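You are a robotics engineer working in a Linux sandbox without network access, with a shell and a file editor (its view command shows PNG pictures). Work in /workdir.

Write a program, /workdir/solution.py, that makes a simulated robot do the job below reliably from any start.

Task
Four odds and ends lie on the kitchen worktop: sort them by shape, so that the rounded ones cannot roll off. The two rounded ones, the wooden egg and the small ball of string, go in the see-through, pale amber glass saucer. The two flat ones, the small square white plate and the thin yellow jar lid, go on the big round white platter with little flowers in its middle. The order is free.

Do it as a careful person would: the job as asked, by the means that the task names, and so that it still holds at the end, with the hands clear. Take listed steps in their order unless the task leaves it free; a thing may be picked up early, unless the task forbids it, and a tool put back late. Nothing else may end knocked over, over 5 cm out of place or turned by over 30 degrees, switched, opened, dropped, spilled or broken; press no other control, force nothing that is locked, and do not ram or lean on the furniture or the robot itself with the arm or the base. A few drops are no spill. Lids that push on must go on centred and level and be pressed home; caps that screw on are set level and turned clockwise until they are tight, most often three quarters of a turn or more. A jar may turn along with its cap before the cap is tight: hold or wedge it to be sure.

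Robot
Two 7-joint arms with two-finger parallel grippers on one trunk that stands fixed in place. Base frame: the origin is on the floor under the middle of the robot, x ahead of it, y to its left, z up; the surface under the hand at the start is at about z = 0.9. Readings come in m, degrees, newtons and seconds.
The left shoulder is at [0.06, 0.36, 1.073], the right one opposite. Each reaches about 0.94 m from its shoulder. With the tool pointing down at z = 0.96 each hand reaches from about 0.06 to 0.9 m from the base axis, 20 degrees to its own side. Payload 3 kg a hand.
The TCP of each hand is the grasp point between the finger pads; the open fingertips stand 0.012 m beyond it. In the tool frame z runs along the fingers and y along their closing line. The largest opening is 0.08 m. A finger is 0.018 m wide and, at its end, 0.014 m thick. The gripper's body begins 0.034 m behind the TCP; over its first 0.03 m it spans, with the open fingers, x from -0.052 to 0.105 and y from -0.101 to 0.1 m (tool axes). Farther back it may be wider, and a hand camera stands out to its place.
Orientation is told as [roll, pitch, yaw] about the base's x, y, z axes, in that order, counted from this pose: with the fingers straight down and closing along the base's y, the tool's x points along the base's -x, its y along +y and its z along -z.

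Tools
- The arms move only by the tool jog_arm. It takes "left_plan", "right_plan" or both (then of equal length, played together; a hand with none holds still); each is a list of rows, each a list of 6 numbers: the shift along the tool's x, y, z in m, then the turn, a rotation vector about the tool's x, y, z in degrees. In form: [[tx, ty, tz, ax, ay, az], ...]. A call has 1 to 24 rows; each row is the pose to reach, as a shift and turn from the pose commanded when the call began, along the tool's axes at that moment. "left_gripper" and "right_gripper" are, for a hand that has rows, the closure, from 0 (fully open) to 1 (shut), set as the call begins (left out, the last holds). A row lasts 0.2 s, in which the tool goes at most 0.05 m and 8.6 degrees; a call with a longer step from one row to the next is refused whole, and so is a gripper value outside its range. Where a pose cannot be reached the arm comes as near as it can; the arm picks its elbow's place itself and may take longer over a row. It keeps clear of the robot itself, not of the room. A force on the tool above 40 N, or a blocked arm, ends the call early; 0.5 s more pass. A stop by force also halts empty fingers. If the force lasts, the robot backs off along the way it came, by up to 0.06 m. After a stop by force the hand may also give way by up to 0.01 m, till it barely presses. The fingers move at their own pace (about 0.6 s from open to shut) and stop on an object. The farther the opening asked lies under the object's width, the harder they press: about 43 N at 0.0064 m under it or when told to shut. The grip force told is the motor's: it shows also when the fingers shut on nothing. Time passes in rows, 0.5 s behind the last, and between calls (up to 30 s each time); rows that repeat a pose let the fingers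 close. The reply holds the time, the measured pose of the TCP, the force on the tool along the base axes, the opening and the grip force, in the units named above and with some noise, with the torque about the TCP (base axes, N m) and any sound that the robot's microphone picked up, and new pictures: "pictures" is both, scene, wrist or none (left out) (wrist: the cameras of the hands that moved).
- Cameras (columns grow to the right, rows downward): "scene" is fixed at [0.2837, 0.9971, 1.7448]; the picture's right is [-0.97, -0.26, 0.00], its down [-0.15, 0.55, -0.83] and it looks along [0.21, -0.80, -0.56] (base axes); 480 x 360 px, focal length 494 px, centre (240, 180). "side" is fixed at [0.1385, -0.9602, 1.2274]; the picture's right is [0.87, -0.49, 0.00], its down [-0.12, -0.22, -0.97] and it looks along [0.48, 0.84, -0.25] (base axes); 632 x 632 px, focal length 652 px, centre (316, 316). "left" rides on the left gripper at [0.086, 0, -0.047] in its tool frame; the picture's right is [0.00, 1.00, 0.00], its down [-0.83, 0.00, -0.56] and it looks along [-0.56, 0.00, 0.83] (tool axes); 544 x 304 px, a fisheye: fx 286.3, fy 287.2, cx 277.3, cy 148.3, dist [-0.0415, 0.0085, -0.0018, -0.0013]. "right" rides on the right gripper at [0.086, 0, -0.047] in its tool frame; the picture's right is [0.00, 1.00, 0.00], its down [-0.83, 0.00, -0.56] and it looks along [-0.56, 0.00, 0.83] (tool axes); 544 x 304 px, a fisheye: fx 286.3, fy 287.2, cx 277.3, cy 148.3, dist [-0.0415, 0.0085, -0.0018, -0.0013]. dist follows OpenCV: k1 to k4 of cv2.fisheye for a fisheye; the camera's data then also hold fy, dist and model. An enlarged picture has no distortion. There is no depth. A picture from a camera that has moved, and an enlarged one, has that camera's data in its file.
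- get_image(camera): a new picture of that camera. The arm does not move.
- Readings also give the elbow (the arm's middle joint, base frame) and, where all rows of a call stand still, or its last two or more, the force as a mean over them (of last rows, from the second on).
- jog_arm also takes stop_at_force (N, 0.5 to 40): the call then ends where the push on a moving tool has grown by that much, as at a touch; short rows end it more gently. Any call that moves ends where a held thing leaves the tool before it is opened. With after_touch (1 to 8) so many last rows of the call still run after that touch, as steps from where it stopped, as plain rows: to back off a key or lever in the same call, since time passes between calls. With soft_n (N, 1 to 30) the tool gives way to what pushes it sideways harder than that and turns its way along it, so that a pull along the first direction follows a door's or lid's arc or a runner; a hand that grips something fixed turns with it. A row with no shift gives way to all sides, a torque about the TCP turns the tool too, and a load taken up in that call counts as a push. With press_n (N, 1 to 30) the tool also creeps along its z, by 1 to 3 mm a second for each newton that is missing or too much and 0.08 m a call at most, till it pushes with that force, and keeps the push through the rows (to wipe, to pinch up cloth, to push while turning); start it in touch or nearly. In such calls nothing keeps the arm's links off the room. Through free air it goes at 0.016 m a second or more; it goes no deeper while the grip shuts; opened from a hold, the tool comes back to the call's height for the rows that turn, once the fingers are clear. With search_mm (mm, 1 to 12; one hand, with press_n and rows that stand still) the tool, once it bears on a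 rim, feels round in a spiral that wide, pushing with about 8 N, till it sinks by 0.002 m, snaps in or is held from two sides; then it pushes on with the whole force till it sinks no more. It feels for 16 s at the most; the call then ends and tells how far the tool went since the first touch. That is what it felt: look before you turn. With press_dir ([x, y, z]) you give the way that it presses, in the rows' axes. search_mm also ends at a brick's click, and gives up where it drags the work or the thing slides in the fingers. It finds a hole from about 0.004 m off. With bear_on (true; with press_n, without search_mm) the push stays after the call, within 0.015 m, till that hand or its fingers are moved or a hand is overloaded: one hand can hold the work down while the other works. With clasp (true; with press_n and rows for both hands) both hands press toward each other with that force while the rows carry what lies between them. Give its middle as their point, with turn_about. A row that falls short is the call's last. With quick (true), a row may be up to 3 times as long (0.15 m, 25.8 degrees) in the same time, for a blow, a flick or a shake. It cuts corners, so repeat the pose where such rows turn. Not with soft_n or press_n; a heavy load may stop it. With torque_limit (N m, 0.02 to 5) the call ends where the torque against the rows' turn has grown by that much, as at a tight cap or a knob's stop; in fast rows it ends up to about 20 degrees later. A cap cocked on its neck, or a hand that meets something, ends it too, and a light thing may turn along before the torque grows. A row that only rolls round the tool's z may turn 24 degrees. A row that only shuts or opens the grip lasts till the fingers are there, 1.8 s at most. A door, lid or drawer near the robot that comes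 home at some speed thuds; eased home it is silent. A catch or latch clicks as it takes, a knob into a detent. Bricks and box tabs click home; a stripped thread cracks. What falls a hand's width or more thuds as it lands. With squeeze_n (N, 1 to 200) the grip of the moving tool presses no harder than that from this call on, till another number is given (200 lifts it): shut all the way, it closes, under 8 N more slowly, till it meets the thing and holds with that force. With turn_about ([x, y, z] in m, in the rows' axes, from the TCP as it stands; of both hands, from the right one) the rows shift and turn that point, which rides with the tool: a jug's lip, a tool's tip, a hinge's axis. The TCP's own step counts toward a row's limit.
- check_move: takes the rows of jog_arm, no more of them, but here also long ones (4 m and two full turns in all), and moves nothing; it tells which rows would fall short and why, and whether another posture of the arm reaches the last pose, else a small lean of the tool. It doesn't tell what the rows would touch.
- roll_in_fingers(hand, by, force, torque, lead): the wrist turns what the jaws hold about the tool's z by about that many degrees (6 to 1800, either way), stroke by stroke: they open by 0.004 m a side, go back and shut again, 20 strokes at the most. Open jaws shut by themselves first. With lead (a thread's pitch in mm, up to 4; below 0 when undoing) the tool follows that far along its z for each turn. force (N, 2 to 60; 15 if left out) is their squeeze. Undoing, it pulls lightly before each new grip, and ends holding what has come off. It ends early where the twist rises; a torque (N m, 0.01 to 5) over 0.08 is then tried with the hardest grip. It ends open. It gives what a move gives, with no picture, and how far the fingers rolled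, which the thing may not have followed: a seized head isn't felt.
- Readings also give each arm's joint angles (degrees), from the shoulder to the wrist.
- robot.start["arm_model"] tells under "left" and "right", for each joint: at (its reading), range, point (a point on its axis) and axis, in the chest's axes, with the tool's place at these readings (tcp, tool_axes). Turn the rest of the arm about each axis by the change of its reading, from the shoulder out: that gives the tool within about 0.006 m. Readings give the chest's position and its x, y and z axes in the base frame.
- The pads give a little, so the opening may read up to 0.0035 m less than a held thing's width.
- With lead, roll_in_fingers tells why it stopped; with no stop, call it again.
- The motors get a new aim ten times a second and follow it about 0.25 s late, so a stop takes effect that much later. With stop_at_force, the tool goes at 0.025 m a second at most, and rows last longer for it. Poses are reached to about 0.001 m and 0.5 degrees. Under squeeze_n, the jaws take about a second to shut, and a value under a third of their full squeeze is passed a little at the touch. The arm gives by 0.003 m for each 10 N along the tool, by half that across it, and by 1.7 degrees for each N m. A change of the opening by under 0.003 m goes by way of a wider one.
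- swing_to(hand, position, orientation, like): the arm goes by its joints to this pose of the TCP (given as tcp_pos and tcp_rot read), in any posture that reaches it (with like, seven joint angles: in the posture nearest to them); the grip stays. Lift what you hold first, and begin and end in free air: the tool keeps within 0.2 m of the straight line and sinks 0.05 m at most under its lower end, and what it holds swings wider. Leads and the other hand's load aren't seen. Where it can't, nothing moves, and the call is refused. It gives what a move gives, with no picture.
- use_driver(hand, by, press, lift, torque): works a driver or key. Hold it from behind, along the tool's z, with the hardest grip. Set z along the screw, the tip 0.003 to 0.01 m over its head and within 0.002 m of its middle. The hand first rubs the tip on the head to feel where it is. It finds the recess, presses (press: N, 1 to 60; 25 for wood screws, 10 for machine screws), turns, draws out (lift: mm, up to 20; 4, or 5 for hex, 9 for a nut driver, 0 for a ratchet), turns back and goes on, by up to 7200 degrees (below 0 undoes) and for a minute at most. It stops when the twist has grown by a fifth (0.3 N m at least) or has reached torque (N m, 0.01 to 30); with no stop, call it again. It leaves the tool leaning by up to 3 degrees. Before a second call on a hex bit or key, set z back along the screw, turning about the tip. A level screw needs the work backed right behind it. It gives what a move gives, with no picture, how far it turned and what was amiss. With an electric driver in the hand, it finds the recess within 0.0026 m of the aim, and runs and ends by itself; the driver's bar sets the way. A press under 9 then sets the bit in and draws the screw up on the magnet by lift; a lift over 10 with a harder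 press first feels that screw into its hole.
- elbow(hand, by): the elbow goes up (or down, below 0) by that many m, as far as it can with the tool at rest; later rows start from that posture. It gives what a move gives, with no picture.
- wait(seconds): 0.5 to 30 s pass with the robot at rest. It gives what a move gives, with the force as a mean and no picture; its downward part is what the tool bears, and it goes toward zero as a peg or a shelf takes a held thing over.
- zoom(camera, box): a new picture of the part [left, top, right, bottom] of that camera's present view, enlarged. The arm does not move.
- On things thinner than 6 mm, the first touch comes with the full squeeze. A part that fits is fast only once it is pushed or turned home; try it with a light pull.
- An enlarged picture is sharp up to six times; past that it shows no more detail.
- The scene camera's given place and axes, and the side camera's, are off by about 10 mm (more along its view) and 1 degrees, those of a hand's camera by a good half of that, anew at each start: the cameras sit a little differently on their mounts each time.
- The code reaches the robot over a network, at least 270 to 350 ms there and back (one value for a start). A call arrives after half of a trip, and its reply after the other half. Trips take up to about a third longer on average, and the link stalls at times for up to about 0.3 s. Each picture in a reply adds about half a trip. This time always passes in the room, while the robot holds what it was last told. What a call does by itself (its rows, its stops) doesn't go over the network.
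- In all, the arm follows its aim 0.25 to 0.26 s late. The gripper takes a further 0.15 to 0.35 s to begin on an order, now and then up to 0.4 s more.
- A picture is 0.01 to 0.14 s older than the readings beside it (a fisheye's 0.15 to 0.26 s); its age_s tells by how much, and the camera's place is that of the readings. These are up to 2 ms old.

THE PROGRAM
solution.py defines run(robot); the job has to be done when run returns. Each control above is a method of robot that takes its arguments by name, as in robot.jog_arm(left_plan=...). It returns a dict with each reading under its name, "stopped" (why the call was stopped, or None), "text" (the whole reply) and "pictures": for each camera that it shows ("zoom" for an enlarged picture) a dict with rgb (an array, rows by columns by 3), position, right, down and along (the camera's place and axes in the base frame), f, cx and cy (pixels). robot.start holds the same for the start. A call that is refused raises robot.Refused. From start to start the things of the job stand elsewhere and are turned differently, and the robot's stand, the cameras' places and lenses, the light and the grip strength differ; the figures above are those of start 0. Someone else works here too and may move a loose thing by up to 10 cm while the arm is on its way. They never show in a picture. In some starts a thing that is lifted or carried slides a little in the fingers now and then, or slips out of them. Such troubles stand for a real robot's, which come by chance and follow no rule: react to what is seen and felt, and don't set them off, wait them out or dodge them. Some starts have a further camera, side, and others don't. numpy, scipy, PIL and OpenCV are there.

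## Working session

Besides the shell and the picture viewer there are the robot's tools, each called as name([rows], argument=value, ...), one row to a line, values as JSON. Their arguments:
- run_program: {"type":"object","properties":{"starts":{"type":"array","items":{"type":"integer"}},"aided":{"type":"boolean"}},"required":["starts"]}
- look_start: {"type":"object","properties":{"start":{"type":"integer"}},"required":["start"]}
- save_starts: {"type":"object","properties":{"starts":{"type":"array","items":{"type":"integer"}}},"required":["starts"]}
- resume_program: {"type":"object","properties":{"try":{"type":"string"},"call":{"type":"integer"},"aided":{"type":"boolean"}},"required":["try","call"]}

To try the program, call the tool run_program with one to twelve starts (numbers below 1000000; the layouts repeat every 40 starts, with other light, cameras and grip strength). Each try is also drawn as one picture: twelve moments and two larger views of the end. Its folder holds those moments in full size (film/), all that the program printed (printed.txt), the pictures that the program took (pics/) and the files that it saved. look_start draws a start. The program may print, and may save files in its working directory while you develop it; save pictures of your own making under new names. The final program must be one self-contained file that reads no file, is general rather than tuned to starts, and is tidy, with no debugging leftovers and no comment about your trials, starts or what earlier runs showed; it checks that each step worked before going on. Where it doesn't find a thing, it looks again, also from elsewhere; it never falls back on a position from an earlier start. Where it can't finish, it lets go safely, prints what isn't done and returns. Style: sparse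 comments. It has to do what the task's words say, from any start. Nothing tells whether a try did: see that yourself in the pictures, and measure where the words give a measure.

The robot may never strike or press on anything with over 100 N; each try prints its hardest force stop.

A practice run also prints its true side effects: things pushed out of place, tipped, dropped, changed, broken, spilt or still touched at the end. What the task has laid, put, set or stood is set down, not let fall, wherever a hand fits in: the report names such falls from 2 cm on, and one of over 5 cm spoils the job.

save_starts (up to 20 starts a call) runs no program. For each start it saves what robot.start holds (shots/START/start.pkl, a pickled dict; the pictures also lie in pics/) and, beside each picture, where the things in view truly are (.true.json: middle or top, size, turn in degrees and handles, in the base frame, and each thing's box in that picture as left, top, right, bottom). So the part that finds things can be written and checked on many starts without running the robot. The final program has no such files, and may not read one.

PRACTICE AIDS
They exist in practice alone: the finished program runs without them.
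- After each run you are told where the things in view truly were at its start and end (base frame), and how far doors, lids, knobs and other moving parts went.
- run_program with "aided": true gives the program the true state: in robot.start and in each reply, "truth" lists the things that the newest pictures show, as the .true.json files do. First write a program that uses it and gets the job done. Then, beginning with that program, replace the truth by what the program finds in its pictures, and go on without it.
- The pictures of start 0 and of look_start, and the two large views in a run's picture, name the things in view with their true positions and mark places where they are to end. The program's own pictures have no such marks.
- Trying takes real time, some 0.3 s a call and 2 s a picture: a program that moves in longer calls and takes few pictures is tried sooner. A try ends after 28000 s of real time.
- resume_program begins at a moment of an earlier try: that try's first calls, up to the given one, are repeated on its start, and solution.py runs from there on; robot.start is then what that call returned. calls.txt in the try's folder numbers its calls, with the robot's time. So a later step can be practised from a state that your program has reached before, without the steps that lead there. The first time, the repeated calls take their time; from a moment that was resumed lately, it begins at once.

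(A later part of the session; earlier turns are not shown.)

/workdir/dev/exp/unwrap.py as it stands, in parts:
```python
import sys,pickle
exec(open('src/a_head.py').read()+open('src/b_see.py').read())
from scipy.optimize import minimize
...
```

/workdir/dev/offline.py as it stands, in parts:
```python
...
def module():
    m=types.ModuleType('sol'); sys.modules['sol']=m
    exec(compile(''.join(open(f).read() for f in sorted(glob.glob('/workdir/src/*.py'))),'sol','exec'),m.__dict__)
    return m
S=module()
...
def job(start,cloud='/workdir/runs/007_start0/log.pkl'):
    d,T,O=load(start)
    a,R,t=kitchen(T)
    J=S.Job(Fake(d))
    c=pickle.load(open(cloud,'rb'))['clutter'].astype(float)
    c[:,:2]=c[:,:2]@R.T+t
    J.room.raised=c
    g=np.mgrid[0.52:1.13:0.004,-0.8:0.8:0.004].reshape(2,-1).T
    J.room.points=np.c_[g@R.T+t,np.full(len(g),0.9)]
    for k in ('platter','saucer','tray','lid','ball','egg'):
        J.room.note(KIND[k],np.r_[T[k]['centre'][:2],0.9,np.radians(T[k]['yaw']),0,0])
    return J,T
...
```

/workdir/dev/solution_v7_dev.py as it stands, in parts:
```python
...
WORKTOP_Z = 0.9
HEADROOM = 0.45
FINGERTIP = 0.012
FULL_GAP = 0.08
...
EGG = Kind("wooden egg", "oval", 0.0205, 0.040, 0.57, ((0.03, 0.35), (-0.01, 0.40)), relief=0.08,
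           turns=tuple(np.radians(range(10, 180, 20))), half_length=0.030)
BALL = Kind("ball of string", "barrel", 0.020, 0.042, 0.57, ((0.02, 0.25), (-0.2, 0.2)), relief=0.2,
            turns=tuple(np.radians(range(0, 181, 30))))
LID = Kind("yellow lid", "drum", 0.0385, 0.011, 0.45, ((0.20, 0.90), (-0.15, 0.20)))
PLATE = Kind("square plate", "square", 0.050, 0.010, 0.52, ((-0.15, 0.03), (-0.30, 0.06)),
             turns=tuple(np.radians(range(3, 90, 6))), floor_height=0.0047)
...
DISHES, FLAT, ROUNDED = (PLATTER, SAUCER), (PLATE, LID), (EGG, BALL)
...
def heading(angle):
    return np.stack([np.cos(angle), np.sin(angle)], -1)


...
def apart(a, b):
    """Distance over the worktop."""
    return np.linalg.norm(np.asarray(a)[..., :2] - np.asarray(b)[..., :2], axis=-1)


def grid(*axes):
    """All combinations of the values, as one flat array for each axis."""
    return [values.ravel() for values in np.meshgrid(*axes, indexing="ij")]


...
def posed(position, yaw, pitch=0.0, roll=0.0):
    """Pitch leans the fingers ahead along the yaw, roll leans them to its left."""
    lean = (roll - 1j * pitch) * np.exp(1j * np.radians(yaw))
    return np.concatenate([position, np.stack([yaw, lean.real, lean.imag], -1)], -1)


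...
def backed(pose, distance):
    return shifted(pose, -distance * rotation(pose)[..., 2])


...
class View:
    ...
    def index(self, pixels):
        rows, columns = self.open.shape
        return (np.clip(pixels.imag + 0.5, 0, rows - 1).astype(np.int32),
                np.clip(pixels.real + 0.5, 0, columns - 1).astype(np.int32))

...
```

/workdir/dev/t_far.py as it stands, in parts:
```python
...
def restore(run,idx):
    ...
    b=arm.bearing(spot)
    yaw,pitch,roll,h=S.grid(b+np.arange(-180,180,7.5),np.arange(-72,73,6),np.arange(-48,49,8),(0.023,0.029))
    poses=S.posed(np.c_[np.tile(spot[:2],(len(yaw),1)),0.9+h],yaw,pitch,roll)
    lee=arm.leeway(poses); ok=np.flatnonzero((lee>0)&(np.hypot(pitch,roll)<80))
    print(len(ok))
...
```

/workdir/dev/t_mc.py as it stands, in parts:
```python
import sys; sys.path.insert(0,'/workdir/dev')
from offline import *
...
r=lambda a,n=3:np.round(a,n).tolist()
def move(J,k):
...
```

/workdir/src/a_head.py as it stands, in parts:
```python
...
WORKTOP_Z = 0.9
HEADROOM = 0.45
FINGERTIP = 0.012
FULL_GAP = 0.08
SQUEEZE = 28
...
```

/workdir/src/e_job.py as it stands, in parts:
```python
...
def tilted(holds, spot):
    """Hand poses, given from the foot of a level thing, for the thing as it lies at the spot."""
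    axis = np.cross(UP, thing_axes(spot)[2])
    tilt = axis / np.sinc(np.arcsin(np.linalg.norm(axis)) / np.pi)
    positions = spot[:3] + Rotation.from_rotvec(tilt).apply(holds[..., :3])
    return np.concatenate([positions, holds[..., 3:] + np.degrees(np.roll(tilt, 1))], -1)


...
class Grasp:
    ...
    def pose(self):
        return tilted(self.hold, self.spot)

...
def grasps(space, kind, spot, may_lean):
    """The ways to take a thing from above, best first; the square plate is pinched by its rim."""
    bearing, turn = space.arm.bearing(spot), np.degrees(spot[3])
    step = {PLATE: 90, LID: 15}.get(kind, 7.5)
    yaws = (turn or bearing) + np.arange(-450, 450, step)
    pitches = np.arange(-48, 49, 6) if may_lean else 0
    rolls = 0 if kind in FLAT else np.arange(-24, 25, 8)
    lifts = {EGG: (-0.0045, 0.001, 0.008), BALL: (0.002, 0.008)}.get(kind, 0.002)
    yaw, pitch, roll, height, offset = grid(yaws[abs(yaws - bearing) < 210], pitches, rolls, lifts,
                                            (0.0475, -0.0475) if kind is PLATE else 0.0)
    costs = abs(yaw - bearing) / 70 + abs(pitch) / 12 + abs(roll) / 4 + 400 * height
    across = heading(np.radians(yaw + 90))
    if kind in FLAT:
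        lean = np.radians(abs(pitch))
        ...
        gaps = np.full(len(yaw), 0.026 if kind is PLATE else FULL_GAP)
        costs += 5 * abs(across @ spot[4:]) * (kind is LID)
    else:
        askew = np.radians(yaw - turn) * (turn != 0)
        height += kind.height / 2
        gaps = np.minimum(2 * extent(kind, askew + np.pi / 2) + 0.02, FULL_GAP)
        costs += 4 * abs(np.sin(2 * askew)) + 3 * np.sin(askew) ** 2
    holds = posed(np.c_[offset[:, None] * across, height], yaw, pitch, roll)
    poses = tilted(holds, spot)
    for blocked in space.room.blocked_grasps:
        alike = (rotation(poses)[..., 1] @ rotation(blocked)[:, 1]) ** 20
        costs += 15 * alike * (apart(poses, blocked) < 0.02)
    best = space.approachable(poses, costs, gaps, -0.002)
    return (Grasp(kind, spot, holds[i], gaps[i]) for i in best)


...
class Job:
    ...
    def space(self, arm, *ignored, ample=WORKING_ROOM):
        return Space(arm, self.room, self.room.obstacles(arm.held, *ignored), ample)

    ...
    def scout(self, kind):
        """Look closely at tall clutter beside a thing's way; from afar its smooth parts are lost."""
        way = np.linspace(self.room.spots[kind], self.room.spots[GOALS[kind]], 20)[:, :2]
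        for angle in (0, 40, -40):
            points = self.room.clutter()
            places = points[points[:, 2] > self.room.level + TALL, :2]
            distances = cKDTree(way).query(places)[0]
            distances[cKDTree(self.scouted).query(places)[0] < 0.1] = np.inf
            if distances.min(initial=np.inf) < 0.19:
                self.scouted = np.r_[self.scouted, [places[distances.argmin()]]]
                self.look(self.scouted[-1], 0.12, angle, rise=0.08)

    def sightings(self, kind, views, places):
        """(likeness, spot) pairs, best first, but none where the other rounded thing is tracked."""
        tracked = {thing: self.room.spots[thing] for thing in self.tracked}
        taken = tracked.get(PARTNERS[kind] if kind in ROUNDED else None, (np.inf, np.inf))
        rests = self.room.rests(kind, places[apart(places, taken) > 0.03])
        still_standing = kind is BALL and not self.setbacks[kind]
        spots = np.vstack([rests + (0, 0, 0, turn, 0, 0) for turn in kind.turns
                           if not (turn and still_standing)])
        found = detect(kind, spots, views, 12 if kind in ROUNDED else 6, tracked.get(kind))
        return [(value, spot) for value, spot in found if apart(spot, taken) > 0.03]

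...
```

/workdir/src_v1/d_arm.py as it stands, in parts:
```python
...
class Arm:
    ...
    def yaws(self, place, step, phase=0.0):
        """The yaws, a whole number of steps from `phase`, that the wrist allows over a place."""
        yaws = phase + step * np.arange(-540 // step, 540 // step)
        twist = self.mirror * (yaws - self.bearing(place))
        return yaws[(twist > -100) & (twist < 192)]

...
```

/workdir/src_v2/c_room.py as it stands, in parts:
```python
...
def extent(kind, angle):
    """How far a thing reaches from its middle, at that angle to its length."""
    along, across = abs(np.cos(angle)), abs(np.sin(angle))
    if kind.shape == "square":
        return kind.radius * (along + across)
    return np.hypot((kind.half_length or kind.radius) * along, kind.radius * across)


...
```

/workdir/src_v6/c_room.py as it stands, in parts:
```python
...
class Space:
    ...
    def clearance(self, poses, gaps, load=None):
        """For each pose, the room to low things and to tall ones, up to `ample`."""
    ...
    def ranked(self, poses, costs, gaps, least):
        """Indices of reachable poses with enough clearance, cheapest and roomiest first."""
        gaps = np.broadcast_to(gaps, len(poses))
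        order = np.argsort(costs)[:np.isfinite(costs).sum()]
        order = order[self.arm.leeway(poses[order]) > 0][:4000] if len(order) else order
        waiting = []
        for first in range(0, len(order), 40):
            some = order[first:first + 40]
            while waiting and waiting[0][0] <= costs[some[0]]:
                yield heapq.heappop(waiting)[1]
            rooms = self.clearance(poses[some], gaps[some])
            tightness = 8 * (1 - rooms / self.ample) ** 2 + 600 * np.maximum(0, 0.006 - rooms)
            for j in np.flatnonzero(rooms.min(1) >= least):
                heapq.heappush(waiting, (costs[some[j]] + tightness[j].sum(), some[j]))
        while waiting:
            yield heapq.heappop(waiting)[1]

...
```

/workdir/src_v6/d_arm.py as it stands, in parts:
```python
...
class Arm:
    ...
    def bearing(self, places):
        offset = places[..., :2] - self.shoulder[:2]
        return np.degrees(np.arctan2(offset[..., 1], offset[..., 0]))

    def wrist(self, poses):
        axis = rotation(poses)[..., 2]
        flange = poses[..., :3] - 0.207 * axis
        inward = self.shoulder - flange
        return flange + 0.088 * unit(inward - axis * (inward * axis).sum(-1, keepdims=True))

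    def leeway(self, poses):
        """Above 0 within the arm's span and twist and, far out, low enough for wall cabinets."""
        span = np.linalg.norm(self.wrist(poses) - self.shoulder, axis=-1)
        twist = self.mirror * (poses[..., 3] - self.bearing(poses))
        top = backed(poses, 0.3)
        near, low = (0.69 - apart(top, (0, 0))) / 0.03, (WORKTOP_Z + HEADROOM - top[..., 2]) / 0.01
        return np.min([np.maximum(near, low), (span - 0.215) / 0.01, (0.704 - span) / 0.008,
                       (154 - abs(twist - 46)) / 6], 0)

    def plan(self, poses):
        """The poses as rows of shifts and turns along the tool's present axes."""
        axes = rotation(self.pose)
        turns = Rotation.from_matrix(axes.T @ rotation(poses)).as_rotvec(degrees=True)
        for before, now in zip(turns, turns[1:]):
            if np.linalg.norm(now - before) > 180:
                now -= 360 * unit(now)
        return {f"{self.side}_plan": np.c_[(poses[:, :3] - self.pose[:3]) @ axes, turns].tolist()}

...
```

resume_program(try="024_start103", call=226, aided=true)

```text
start 103: the program ran to its end; ended at 496 s after 63 calls; force stops 0; side effects: darning egg was dropped, not set down; picture: runs/025_start103/film.png
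truly, at the start (base frame, m): darning egg middle [0.775, -0.218, 0.92], turned -142.0 degrees; amber glass saucer middle [0.652, -0.034, 0.911], turned -19.0 degrees; small ball of kitchen string middle [0.906, -0.233, 0.921], turned -150.0 degrees; pulp tray middle [0.65, -0.21, 0.905], turned -180.0 degrees; floral cake platter middle [0.753, -0.428, 0.911], turned -180.0 degrees; spare jar lid middle [0.736, 0.178, 0.905], turned -48.0 degrees; upturned steel saucepan middle [0.57, -0.663, 0.962], turned 156.0 degrees; dishwasher programme dial middle [0.589, -0.429, 0.782], turned to 0.0 degrees (shut 0.0, open 210.0); murex shell middle [0.908, 0.016, 0.963], turned -118.0 degrees; washing machine programme dial middle [0.589, 0.044, 0.772], turned to -0.0 degrees (shut 0.0, open 210.0); washing machine temperature dial middle [0.589, 0.139, 0.774], turned to -0.0 degrees (shut 0.0, open 210.0)
truly, at the end (base frame, m): darning egg middle [0.898, 0.213, 0.92], turned -117.0 degrees; amber glass saucer middle [0.723, -0.023, 0.911], turned -37.0 degrees; small ball of kitchen string middle [0.906, -0.233, 0.921], turned -150.0 degrees; pulp tray middle [0.754, -0.382, 0.911], turned -180.0 degrees; floral cake platter middle [0.754, -0.428, 0.911], turned -180.0 degrees; spare jar lid middle [0.736, 0.178, 0.905], turned -48.0 degrees; murex shell middle [0.908, 0.016, 0.963], turned -118.0 degrees; wicker table mat middle [0.92, 0.035, 0.904], turned 180.0 degrees; washing machine programme dial middle [0.589, 0.044, 0.772], turned to -0.0 degrees (shut 0.0, open 210.0); washing machine temperature dial middle [0.589, 0.139, 0.774], turned to -0.0 degrees (shut 0.0, open 210.0); dishwasher start button middle [0.594, -0.094, 0.755], slid to -0.0 (shut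 0.0, open 0.004); dishwasher load dial middle [0.589, -0.149, 0.768], turned to 0.0 degrees (shut 0.0, open 90.0); red jar lid middle [1.005, -0.225, 0.911], turned -180.0 degrees; wooden cutlery tray middle [1.108, -0.024, 0.942], turned 180.0 degrees; washing machine spin dial middle [0.589, 0.214, 0.774], turned to -0.0 degrees (shut 0.0, open 90.0); washing machine start button middle [0.594, 0.294, 0.772], slid to -0.0 (shut 0.0, open 0.004)
truly, parts that move: dishwasher programme dial turns from 0 (shut) to 210 (open) degrees: 0 at the start, 0 to 0 on the way, 0 at the end; washing machine programme dial turns from 0 (shut) to 210 (open) degrees: -0 at the start, -0 to -0 on the way, -0 at the end; washing machine temperature dial turns from 0 (shut) to 210 (open) degrees: -0 at the start, -0 to -0 on the way, -0 at the end; washing machine spin dial turns from 0 (shut) to 90 (open) degrees: -0 at the start, -0 to -0 on the way, -0 at the end; left tilt-out flap turns from 0 (shut) to 40 (open) degrees: -0 at the start, -0 to -0 on the way, -0 at the end; washing machine start button slides from 0 (shut) to 4 (open) mm: -0 at the start, -0 to -0 on the way, -0 at the end; cheese grater crank turns from 0 (shut) to 360 (open) degrees: -0.1 at the start, -0.1 to -0.1 on the way, -0.1 at the end; dishwasher load dial turns from 0 (shut) to 90 (open) degrees: 0 at the start, 0 to 0 on the way, 0 at the end
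[ 7.5700e-01  1.1000e-02  1.0420e+00 -1.5200e+01 -6.1880e+00 -2.2774e+01]
0 36 0.698+ 0.713+ 0.723X 0.730X 0.734X 0.738X 0.743X right hand would fall short: row 3 (row 3: the arm is stretched; short by 0.04 m and 0.0 degrees; no clear posture reaches the last pose from here)
0 48 0.681+ 0.696+ 0.706+ 0.713+ 0.717+ 0.721+ 0.726X right hand would fall short: row 3 (row 3: the arm is stretched; short by 0.008 m and 0.0 degrees; no clear posture reaches the last pose from here)
0 56 0.677+ 0.692+ 0.702+ 0.709+ 0.713+ 0.717+ 0.722+ every row is in reach
0 64 0.679+ 0.694+ 0.704+ 0.711+ 0.714+ 0.718+ 0.723X right hand would fall short: row 3 (row 3: the arm is stretched; short by 0.005 m and 0.0 degrees; no clear posture reaches the last pose from here)
25 48 0.681+ 0.696+ 0.706+ 0.713+ 0.717+ 0.721+ 0.726X right hand would fall short: row 3 (row 3: the arm is stretched; short by 0.008 m and 0.0 degrees; no clear posture reaches the last pose from here)
-25 48 0.681+ 0.696+ 0.706+ 0.713+ 0.717+ 0.721+ 0.726X right hand would fall short: row 3 (row 3: the arm is stretched; short by 0.008 m and 0.0 degrees; no clear posture reaches the last pose from here)
90 48 0.681+ 0.696+ 0.706+ 0.713+ 0.717+ 0.721+ 0.726X right hand would fall short: row 5 (row 5: the arm is stretched; short by 0.007 m and 0.0 degrees; no clear posture reaches the last pose from here)
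180 48 0.681+ 0.696+ 0.706+ 0.713+ 0.717+ 0.721+ 0.726X right hand would fall short: row 7 (row 7: the arm is stretched; short by 0.01 m and 0.0 degrees; no clear posture reaches the last pose from here)
180 56 0.677+ 0.692+ 0.702+ 0.709+ 0.713+ 0.717+ 0.722X right hand would fall short: row 7 (row 7: the arm is stretched; short by 0.005 m and 0.0 degrees; no clear posture reaches the last pose from here)
```

```bash
cd /workdir && sed -i 's/lee=arm.leeway(poses); ok=np.flatnonzero((lee>0)/lee=arm.leeway(poses); ok=np.flatnonzero((lee>-1.6)/; s/b+np.arange(-180,180,7.5)/b+np.arange(-120,210,7.5)/' dev/t_far.py && python3 dev/t_far.py
```

```text
there is no way to take the ball of string [ 0.9649     -0.1635      0.89980165  0.          0.          0.        ]
1728
202.5 -54 8 0.029 -1.2 [0.0002 0.0041]
195.0 -54 8 0.029 -1.1 [-0.0004  0.0038]
195.0 -48 8 0.029 -1.5 [-0.0009  0.0053]
187.5 -54 8 0.029 -1.1 [-0.0011 -0.0006]
180.0 -48 0 0.029 -1.6 [-0.0025 -0.0029]
180.0 -54 0 0.029 -1.1 [-0.0023 -0.0029]
195.0 -60 0 0.029 -1.0 [-0.0031 -0.0026]
172.5 -48 -8 0.029 -1.5 [-0.0032 -0.0004]
195.0 -66 0 0.029 -1.0 [-0.0032 -0.0014]
172.5 -54 -8 0.029 -1.1 [-0.0034 -0.0003]
195.0 -54 0 0.029 -1.3 [-0.0036  0.0052]
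202.5 -60 0 0.029 -1.3 [-0.0037 -0.0034]
187.5 -48 8 0.029 -1.5 [-0.0009 -0.0041]
187.5 -66 0 0.029 -1.2 [-0.0042 -0.0028]
180.0 -54 8 0.023 -1.2 [-0.0047 -0.0037]
202.5 -54 8 0.023 -1.3 [-0.0047  0.0002]
187.5 -60 0 0.029 -1.0 [-0.0047 -0.0039]
180.0 -54 0 0.023 -1.2 [-0.0047 -0.0029]
187.5 -54 8 0.023 -1.2 [-0.0048 -0.0014]
187.5 -48 8 0.023 -1.6 [-0.0048 -0.0013]
15.0 48 -24 0.023 -1.3 [-0.005  -0.0017]
120.0 -36 -40 0.029 -1.2 [-0.005 -0.005]
120.0 -30 -48 0.023 -1.1 [-0.005  -0.0027]
120.0 -30 -48 0.029 -1.0 [-0.005   0.0006]
127.5 -30 -40 0.023 -1.5 [-0.005   0.0032]
```

View /workdir/view/far.png

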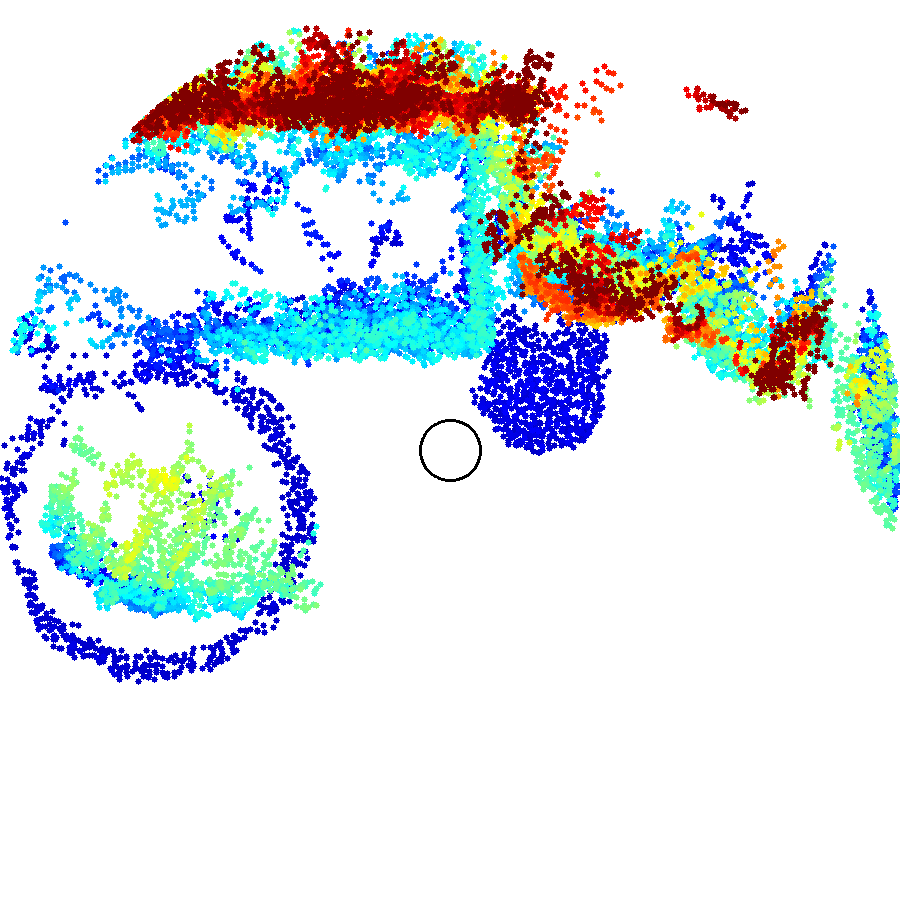

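```bash
cd /workdir && rm -rf src_v7 && cp -r src src_v7 && python3 - <<'EOF'
import re
p='src/e_job.py'; s=open(p).read()
old=s[s.index("    pitches = np.arange(-48, 49, 6)"):s.index("    poses = tilted(holds, spot)")]
new='''    pitches = np.arange(-54, 55, 6) if may_lean else 0
    rolls = 0 if kind in FLAT else np.arange(-24, 25, 8)
    backs = {EGG: (-0.0045, 0.001, 0.008), BALL: (0.002, 0.008)}.get(kind, 0.0)
    yaw, pitch, roll, back, offset = grid(yaws[abs(yaws - bearing) < 210], pitches, rolls, backs,
                                          (0.0475, -0.0475) if kind is PLATE else 0.0)
    costs = abs(yaw - bearing) / 70 + abs(pitch) / 12 + abs(roll) / 4 + 400 * back
    across = heading(np.radians(yaw + 90))
    if kind in FLAT:
        lean = np.radians(abs(pitch))
        height = kind.floor_height + 0.002 + FINGERTIP * np.cos(lean) + 0.0095 * np.sin(lean)
        gaps = np.full(len(yaw), 0.026 if kind is PLATE else FULL_GAP)
        costs += 5 * abs(across @ spot[4:]) * (kind is LID)
    else:
        askew = np.radians(yaw - turn) * (turn != 0)
        height = np.full(len(yaw), kind.height / 2)
        gaps = np.minimum(2 * extent(kind, askew + np.pi / 2) + 0.02, FULL_GAP)
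        costs += 4 * abs(np.sin(2 * askew)) + 3 * np.sin(askew) ** 2
    holds = backed(posed(np.c_[offset[:, None] * across, height], yaw, pitch, roll), back[:, None])
'''
open(p,'w').write(s.replace(old,new))
p='src/d_arm.py'; s=open(p).read()
old=s[s.index("    def leeway"):s.index("    def plan(")]
new='''    def span(self, poses):
        return np.linalg.norm(self.wrist(poses) - self.shoulder, axis=-1)

    def leeway(self, poses):
        """Above 0 within the arm's span and twist and, far out, low enough for wall cabinets."""
        span, twist = self.span(poses), self.mirror * (poses[..., 3] - self.bearing(poses))
        top = backed(poses, 0.3)
        near, low = (0.69 - apart(top, (0, 0))) / 0.03, (WORKTOP_Z + HEADROOM - top[..., 2]) / 0.01
        return np.min([np.maximum(near, low), (span - 0.215) / 0.01, (0.714 - span) / 0.003,
                       (154 - abs(twist - 46)) / 6], 0)

'''
open(p,'w').write(s.replace(old,new))
p='src/c_room.py'; s=open(p).read()
old='''        gaps = np.broadcast_to(gaps, len(poses))
        order = np.argsort(costs)[:np.isfinite(costs).sum()]
'''
new='''        gaps = np.broadcast_to(gaps, len(poses))
        costs = costs + 1000 * np.maximum(0, self.arm.span(poses) - 0.702)
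        order = np.argsort(costs)[:np.isfinite(costs).sum()]
'''
assert old in s
open(p,'w').write(s.replace(old,new))
EOF
cat > dev/t_far2.py <<'EOF'
import sys; sys.path.insert(0,'/workdir/dev')
from t_far import *
from t_mc import move,r
for i in (2,3,4,5,6):
    J,L,st=restore('024_start103',i)
    arm=J.arms[1]; sp=J.space(arm,S.BALL); t=time.process_time()
    for g in S.islice(S.grasps(sp,S.BALL,J.room.spots[S.BALL],True),3): print(i,r(g.pose),r(sp.clearance(g.pose[None],g.gap)[0],4),r(arm.span(g.pose)))
    print(move(J,S.BALL),time.process_time()-t)
EOF
python3 dev/t_far2.py
```

```text
2 [0.959, -0.165, 0.926, 199.748, 8.689, -47.88] [-0.0016, -0.0016] 0.71
r lean 49 c[-2.0, -2.0] 1.7544409500000002
3 [0.959, -0.165, 0.926, 207.248, 14.864, -46.336] [-0.002, 0.0056] 0.711
3 [0.959, -0.165, 0.926, 199.748, 8.689, -47.88] [-0.0016, -0.0016] 0.71
r lean 49 c[-2.0, 6.0] 1.720737035
4 [0.959, -0.165, 0.926, 199.745, 8.686, -47.881] [-0.0017, -0.0015] 0.711
r lean 49 c[-2.0, -2.0] 1.7026003809999999
5 [0.959, -0.164, 0.926, 199.775, 8.711, -47.876] [-0.0015, -0.0019] 0.711
r lean 49 c[-2.0, -2.0] 1.6980602079999993
6 [0.959, -0.164, 0.926, 199.754, 8.694, -47.879] [-0.0015, -0.0017] 0.71
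r lean 49 c[-2.0, -2.0] 1.7443761969999994
```

```bash
cd /workdir && sed -i "s#glob.glob('/workdir/src/\*.py')#glob.glob('/workdir/'+__import__('os').environ.get('SRC','src')+'/*.py')#" dev/offline.py && sed -i "s#np.r_\[T\[k\]\['centre'\]\[:2\],0.9,np.radians(T\[k\]\['yaw'\]),0,0\]#np.r_[T[k]['centre'][:2],0.9,{'egg':np.radians(T[k]['yaw']+90)+1e-6,'tray':np.radians(T[k]['yaw'])+1e-6}.get(k,0),0,0]#" dev/offline.py && grep -n "note(KIND" dev/offline.py && export OMP_NUM_THREADS=1 OPENBLAS_NUM_THREADS=1; (SRC=src_v7 timeout 570 python3 dev/t_plan.py dev/cache/refcloud.pkl > dev/cache/plan_v7.txt 2>&1 &) ; timeout 570 python3 dev/t_plan.py dev/cache/refcloud.pkl > dev/cache/plan_v8.txt 2>&1; sleep 5; python3 - <<'EOF'
a=open('/workdir/dev/cache/plan_v7.txt').read().strip().split('\n'); b=open('/workdir/dev/cache/plan_v8.txt').read().strip().split('\n')
print(len(a),len(b))
for x,y in zip(a,b):
    X,Y=x.rsplit(' ',1)[0].split(' | '),y.rsplit(' ',1)[0].split(' | ')
    d=[f'{p} -> {q}' for p,q in zip(X,Y) if p!=q]
    if d or 'NO' in y: print(x.split()[0],'; '.join(d))
EOF
```

```text
25:        J.room.note(KIND[k],np.r_[T[k]['centre'][:2],0.9,{'egg':np.radians(T[k]['yaw']+90)+1e-6,'tray':np.radians(T[k]['yaw'])+1e-6}.get(k,0),0,0])
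40 40
0 bal:r y-27 l24 c13,18/8,25 BEND e111 -> bal:r y-27 l24 c13,19/8,25 BEND e110
2 bal:r y-27 l18 c19,24/7,25 BEND e138 -> bal:r y-27 l18 c19,24/8,25 BEND e138
4 bal:r y11 l6 c25,25/5,25 up20 -> bal:r y11 l6 c25,25/5,25 BEND e104
5 bal:r y16 l24 c21,20/8,25 up20 -> bal:r y8 l24 c25,16/7,25 BEND e67
6 bal:r y-44 l24 c7,22/6,25 -> bal:r y-44 l24 c7,23/6,25
7 woo:r y65 l12 c20,25/7,25 -> woo:r y72 l18 c17,25/11,25; bal:r y43 l0 c25,25/7,25 -> bal:r y43 l0 c25,25/5,25 BEND e61
8 woo:r y-24 l6 c25,25/7,25 BEND e95 -> woo:r y-24 l6 c25,25/8,25 BEND e95; bal:r y-44 l24 c14,19/8,25 -> bal:r y-44 l24 c14,20/8,25
9 yel:l* y-13 l0 c25,25/25,25 -> yel:r y49 l0 c25,25/14,19 BEND e60; yel:r y44 l0 c25,25/16,19 BEND e86 -> woo:r y-74 l0 c25,25/11,25; woo:r y-74 l0 c25,25/11,25 -> bal:r y-21 l12 c25,25/6,25 up20 BEND e103
10 bal:r y-23 l34 c12,18/13,25 up20 BEND e100 -> bal:r y-31 l34 c13,16/14,25 up20 BEND e60
11 yel:l* y-18 l0 c25,25/25,25 -> yel:r y41 l0 c25,25/14,20; yel:r y38 l0 c25,25/13,21 -> woo:r y191 l36 c7,14/7,25; woo:r y191 l36 c7,14/9,25 BEND e113 -> bal:r y8 l24 c25,24/7,25 BEND e80
12 bal:r y10 l12 c25,25/7,25 -> bal:r y10 l12 c25,25/6,25
15 bal:r y11 l12 c25,25/7,25 -> bal:r y11 l12 c25,25/6,25
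16 bal:r y-27 l24 c17,18/8,25 -> bal:r y-27 l24 c17,19/8,25
17 woo:r y90 l6 c20,25/8,25 -> woo:r y90 l6 c19,25/7,25; bal:r y95 l6 c25,24/7,25 BEND e73 -> bal:r y95 l6 c25,24/7,25 BEND e116
20 woo:r y75 l6 c15,25/4,25 -> woo:r y75 l6 c14,25/5,25
21 woo:r y-41 l6 c9,25/7,25 -> woo:r y-41 l0 c7,25/7,25
22 woo:r y-31 l24 c9,23/8,25 up20 -> woo:r y-46 l30 c6,18/10,25 up20 BEND e100
23 bal:r y9 l24 c23,25/8,25 -> bal:r y9 l24 c22,25/8,25
25 yel:l* y-12 l0 c25,25/25,25 -> yel:r y50 l0 c25,25/14,20 BEND e48; yel:r y44 l0 c25,25/16,19 BEND e87 -> woo:r y-54 l0 c8,25/7,25; woo:r y-54 l0 c8,25/7,25 -> bal:r y53 l0 c25,23/7,25
26 woo:r y-38 l6 c14,25/11,25 -> woo:r y-38 l6 c14,25/8,25; bal:r y4 l0 c25,21/5,25 up20 -> bal:r y4 l0 c25,21/7,25 BEND e145
27 bal:r y6 l6 c25,25/7,25 BEND e81 -> bal:r y6 l6 c25,25/7,25 BEND e80
30 bal:r y-32 l6 c25,25/5,25 BEND e141 -> bal:r y-32 l6 c25,25/6,25 BEND e141
32 bal:r y58 l34 c15,15/14,25 -> bal:r y58 l34 c13,19/12,25
34 bal:r y7 l6 c25,25/7,25 BEND e81 -> bal:r y7 l6 c25,25/7,25 BEND e80
35 woo:r y90 l8 c23,20/10,25 BEND e123 -> woo:r y90 l8 c23,20/10,25 BEND e122
36 bal:r y83 l12 c25,25/7,25 BEND e83 -> bal:r y83 l12 c25,25/7,25 BEND e82
39 bal:r y-32 l12 c25,20/7,25 up20 BEND e107 -> bal:r y-32 l12 c25,19/7,25 up20 BEND e107
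```

```bash
cd /workdir && python3 - <<'EOF'
p='src/e_job.py'; s=open(p).read()
old="    poses = tilted(holds, spot)\n    for blocked"
new="    poses = tilted(holds, spot)\n    if not may_lean:\n        costs[space.arm.span(poses) > EASY_SPAN] = np.inf\n    for blocked"
assert old in s
s=s.replace(old,new)
s=s.replace('''"""Look closely at tall clutter beside a thing's way; from afar its smooth parts are lost."""''','''"""Look closely at tall clutter beside a thing's way; from afar, smooth parts are lost."""''')
s=s.replace('''"""(likeness, spot) pairs, best first, but none where the other rounded thing is tracked."""''','''"""(likeness, spot) pairs, best first; none where the other rounded thing is tracked."""''')
open(p,'w').write(s)
p='src/c_room.py'; s=open(p).read()
s=s.replace("self.arm.span(poses) - 0.702)","self.arm.span(poses) - EASY_SPAN)"); open(p,'w').write(s)
p='src/d_arm.py'; s=open(p).read()
s=s.replace('''        return np.min([np.maximum(near, low), (span - 0.215) / 0.01, (0.714 - span) / 0.003,''','''        return np.min([np.maximum(near, low), (span - 0.215) / 0.01, (FULL_SPAN - span) / 0.003,''')
s=s.replace('''    def span(self, poses):
''','''    def span(self, poses):
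        """From shoulder to wrist."""
''')
open(p,'w').write(s)
p='src/a_head.py'; s=open(p).read()
s=s.replace("HEADROOM = 0.45\n","HEADROOM = 0.45\nEASY_SPAN, FULL_SPAN = 0.703, 0.714\n"); open(p,'w').write(s)
EOF
awk 'length>100{print FILENAME": "FNR": "length}' src/*.py; python3 dev/t_plan.py 9 11 25 10 32 dev/cache/refcloud.pkl; python3 dev/t_far2.py | tail -2; ./build.sh dev
```

```text
9 squ:r y0 l0 c18,25/25,25 BEND e81 | yel:l* y-13 l0 c25,25/25,25 | yel:r y44 l0 c25,25/16,19 BEND e86 | woo:r y-74 l0 c25,25/11,25 | bal:r y-21 l12 c25,25/6,25 up20 BEND e103 6.5s
11 squ:r y0 l0 c18,25/25,25 | yel:l* y-18 l0 c25,25/25,25 | yel:r y38 l0 c25,25/13,21 | woo:r y-26 l31 c14,25/11,25 | bal:r y8 l24 c25,24/9,25 BEND e124 6.1s
25 squ:r y0 l0 c18,25/25,25 | yel:l* y-12 l0 c25,25/25,25 | yel:r y44 l0 c25,25/16,19 BEND e87 | woo:r y-54 l0 c8,25/7,25 | bal:r y53 l0 c25,23/7,25 5.6s
10 squ:r y0 l0 c25,25/25,25 | yel:l* y-7 l0 c25,25/25,25 | yel:r y44 l0 c25,25/16,25 | woo:r y5 l0 c8,25/7,25 | bal:r y-31 l34 c13,16/14,25 up20 BEND e60 7.2s
32 squ:r y4 l0 c25,25/25,25 | yel:l* y-5 l0 c25,25/25,25 | yel:r y23 l0 c25,25/13,25 | woo:r y60 l0 c25,25/8,25 BEND e87 | bal:r y66 l34 c13,25/11,25 6.4s
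6 [0.959, -0.164, 0.926, 199.754, 8.694, -47.879] [-0.0015, -0.0017] 0.71
r lean 49 c[-2.0, -2.0] 1.6085519919999998
1505 solution.py
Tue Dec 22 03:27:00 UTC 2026
```

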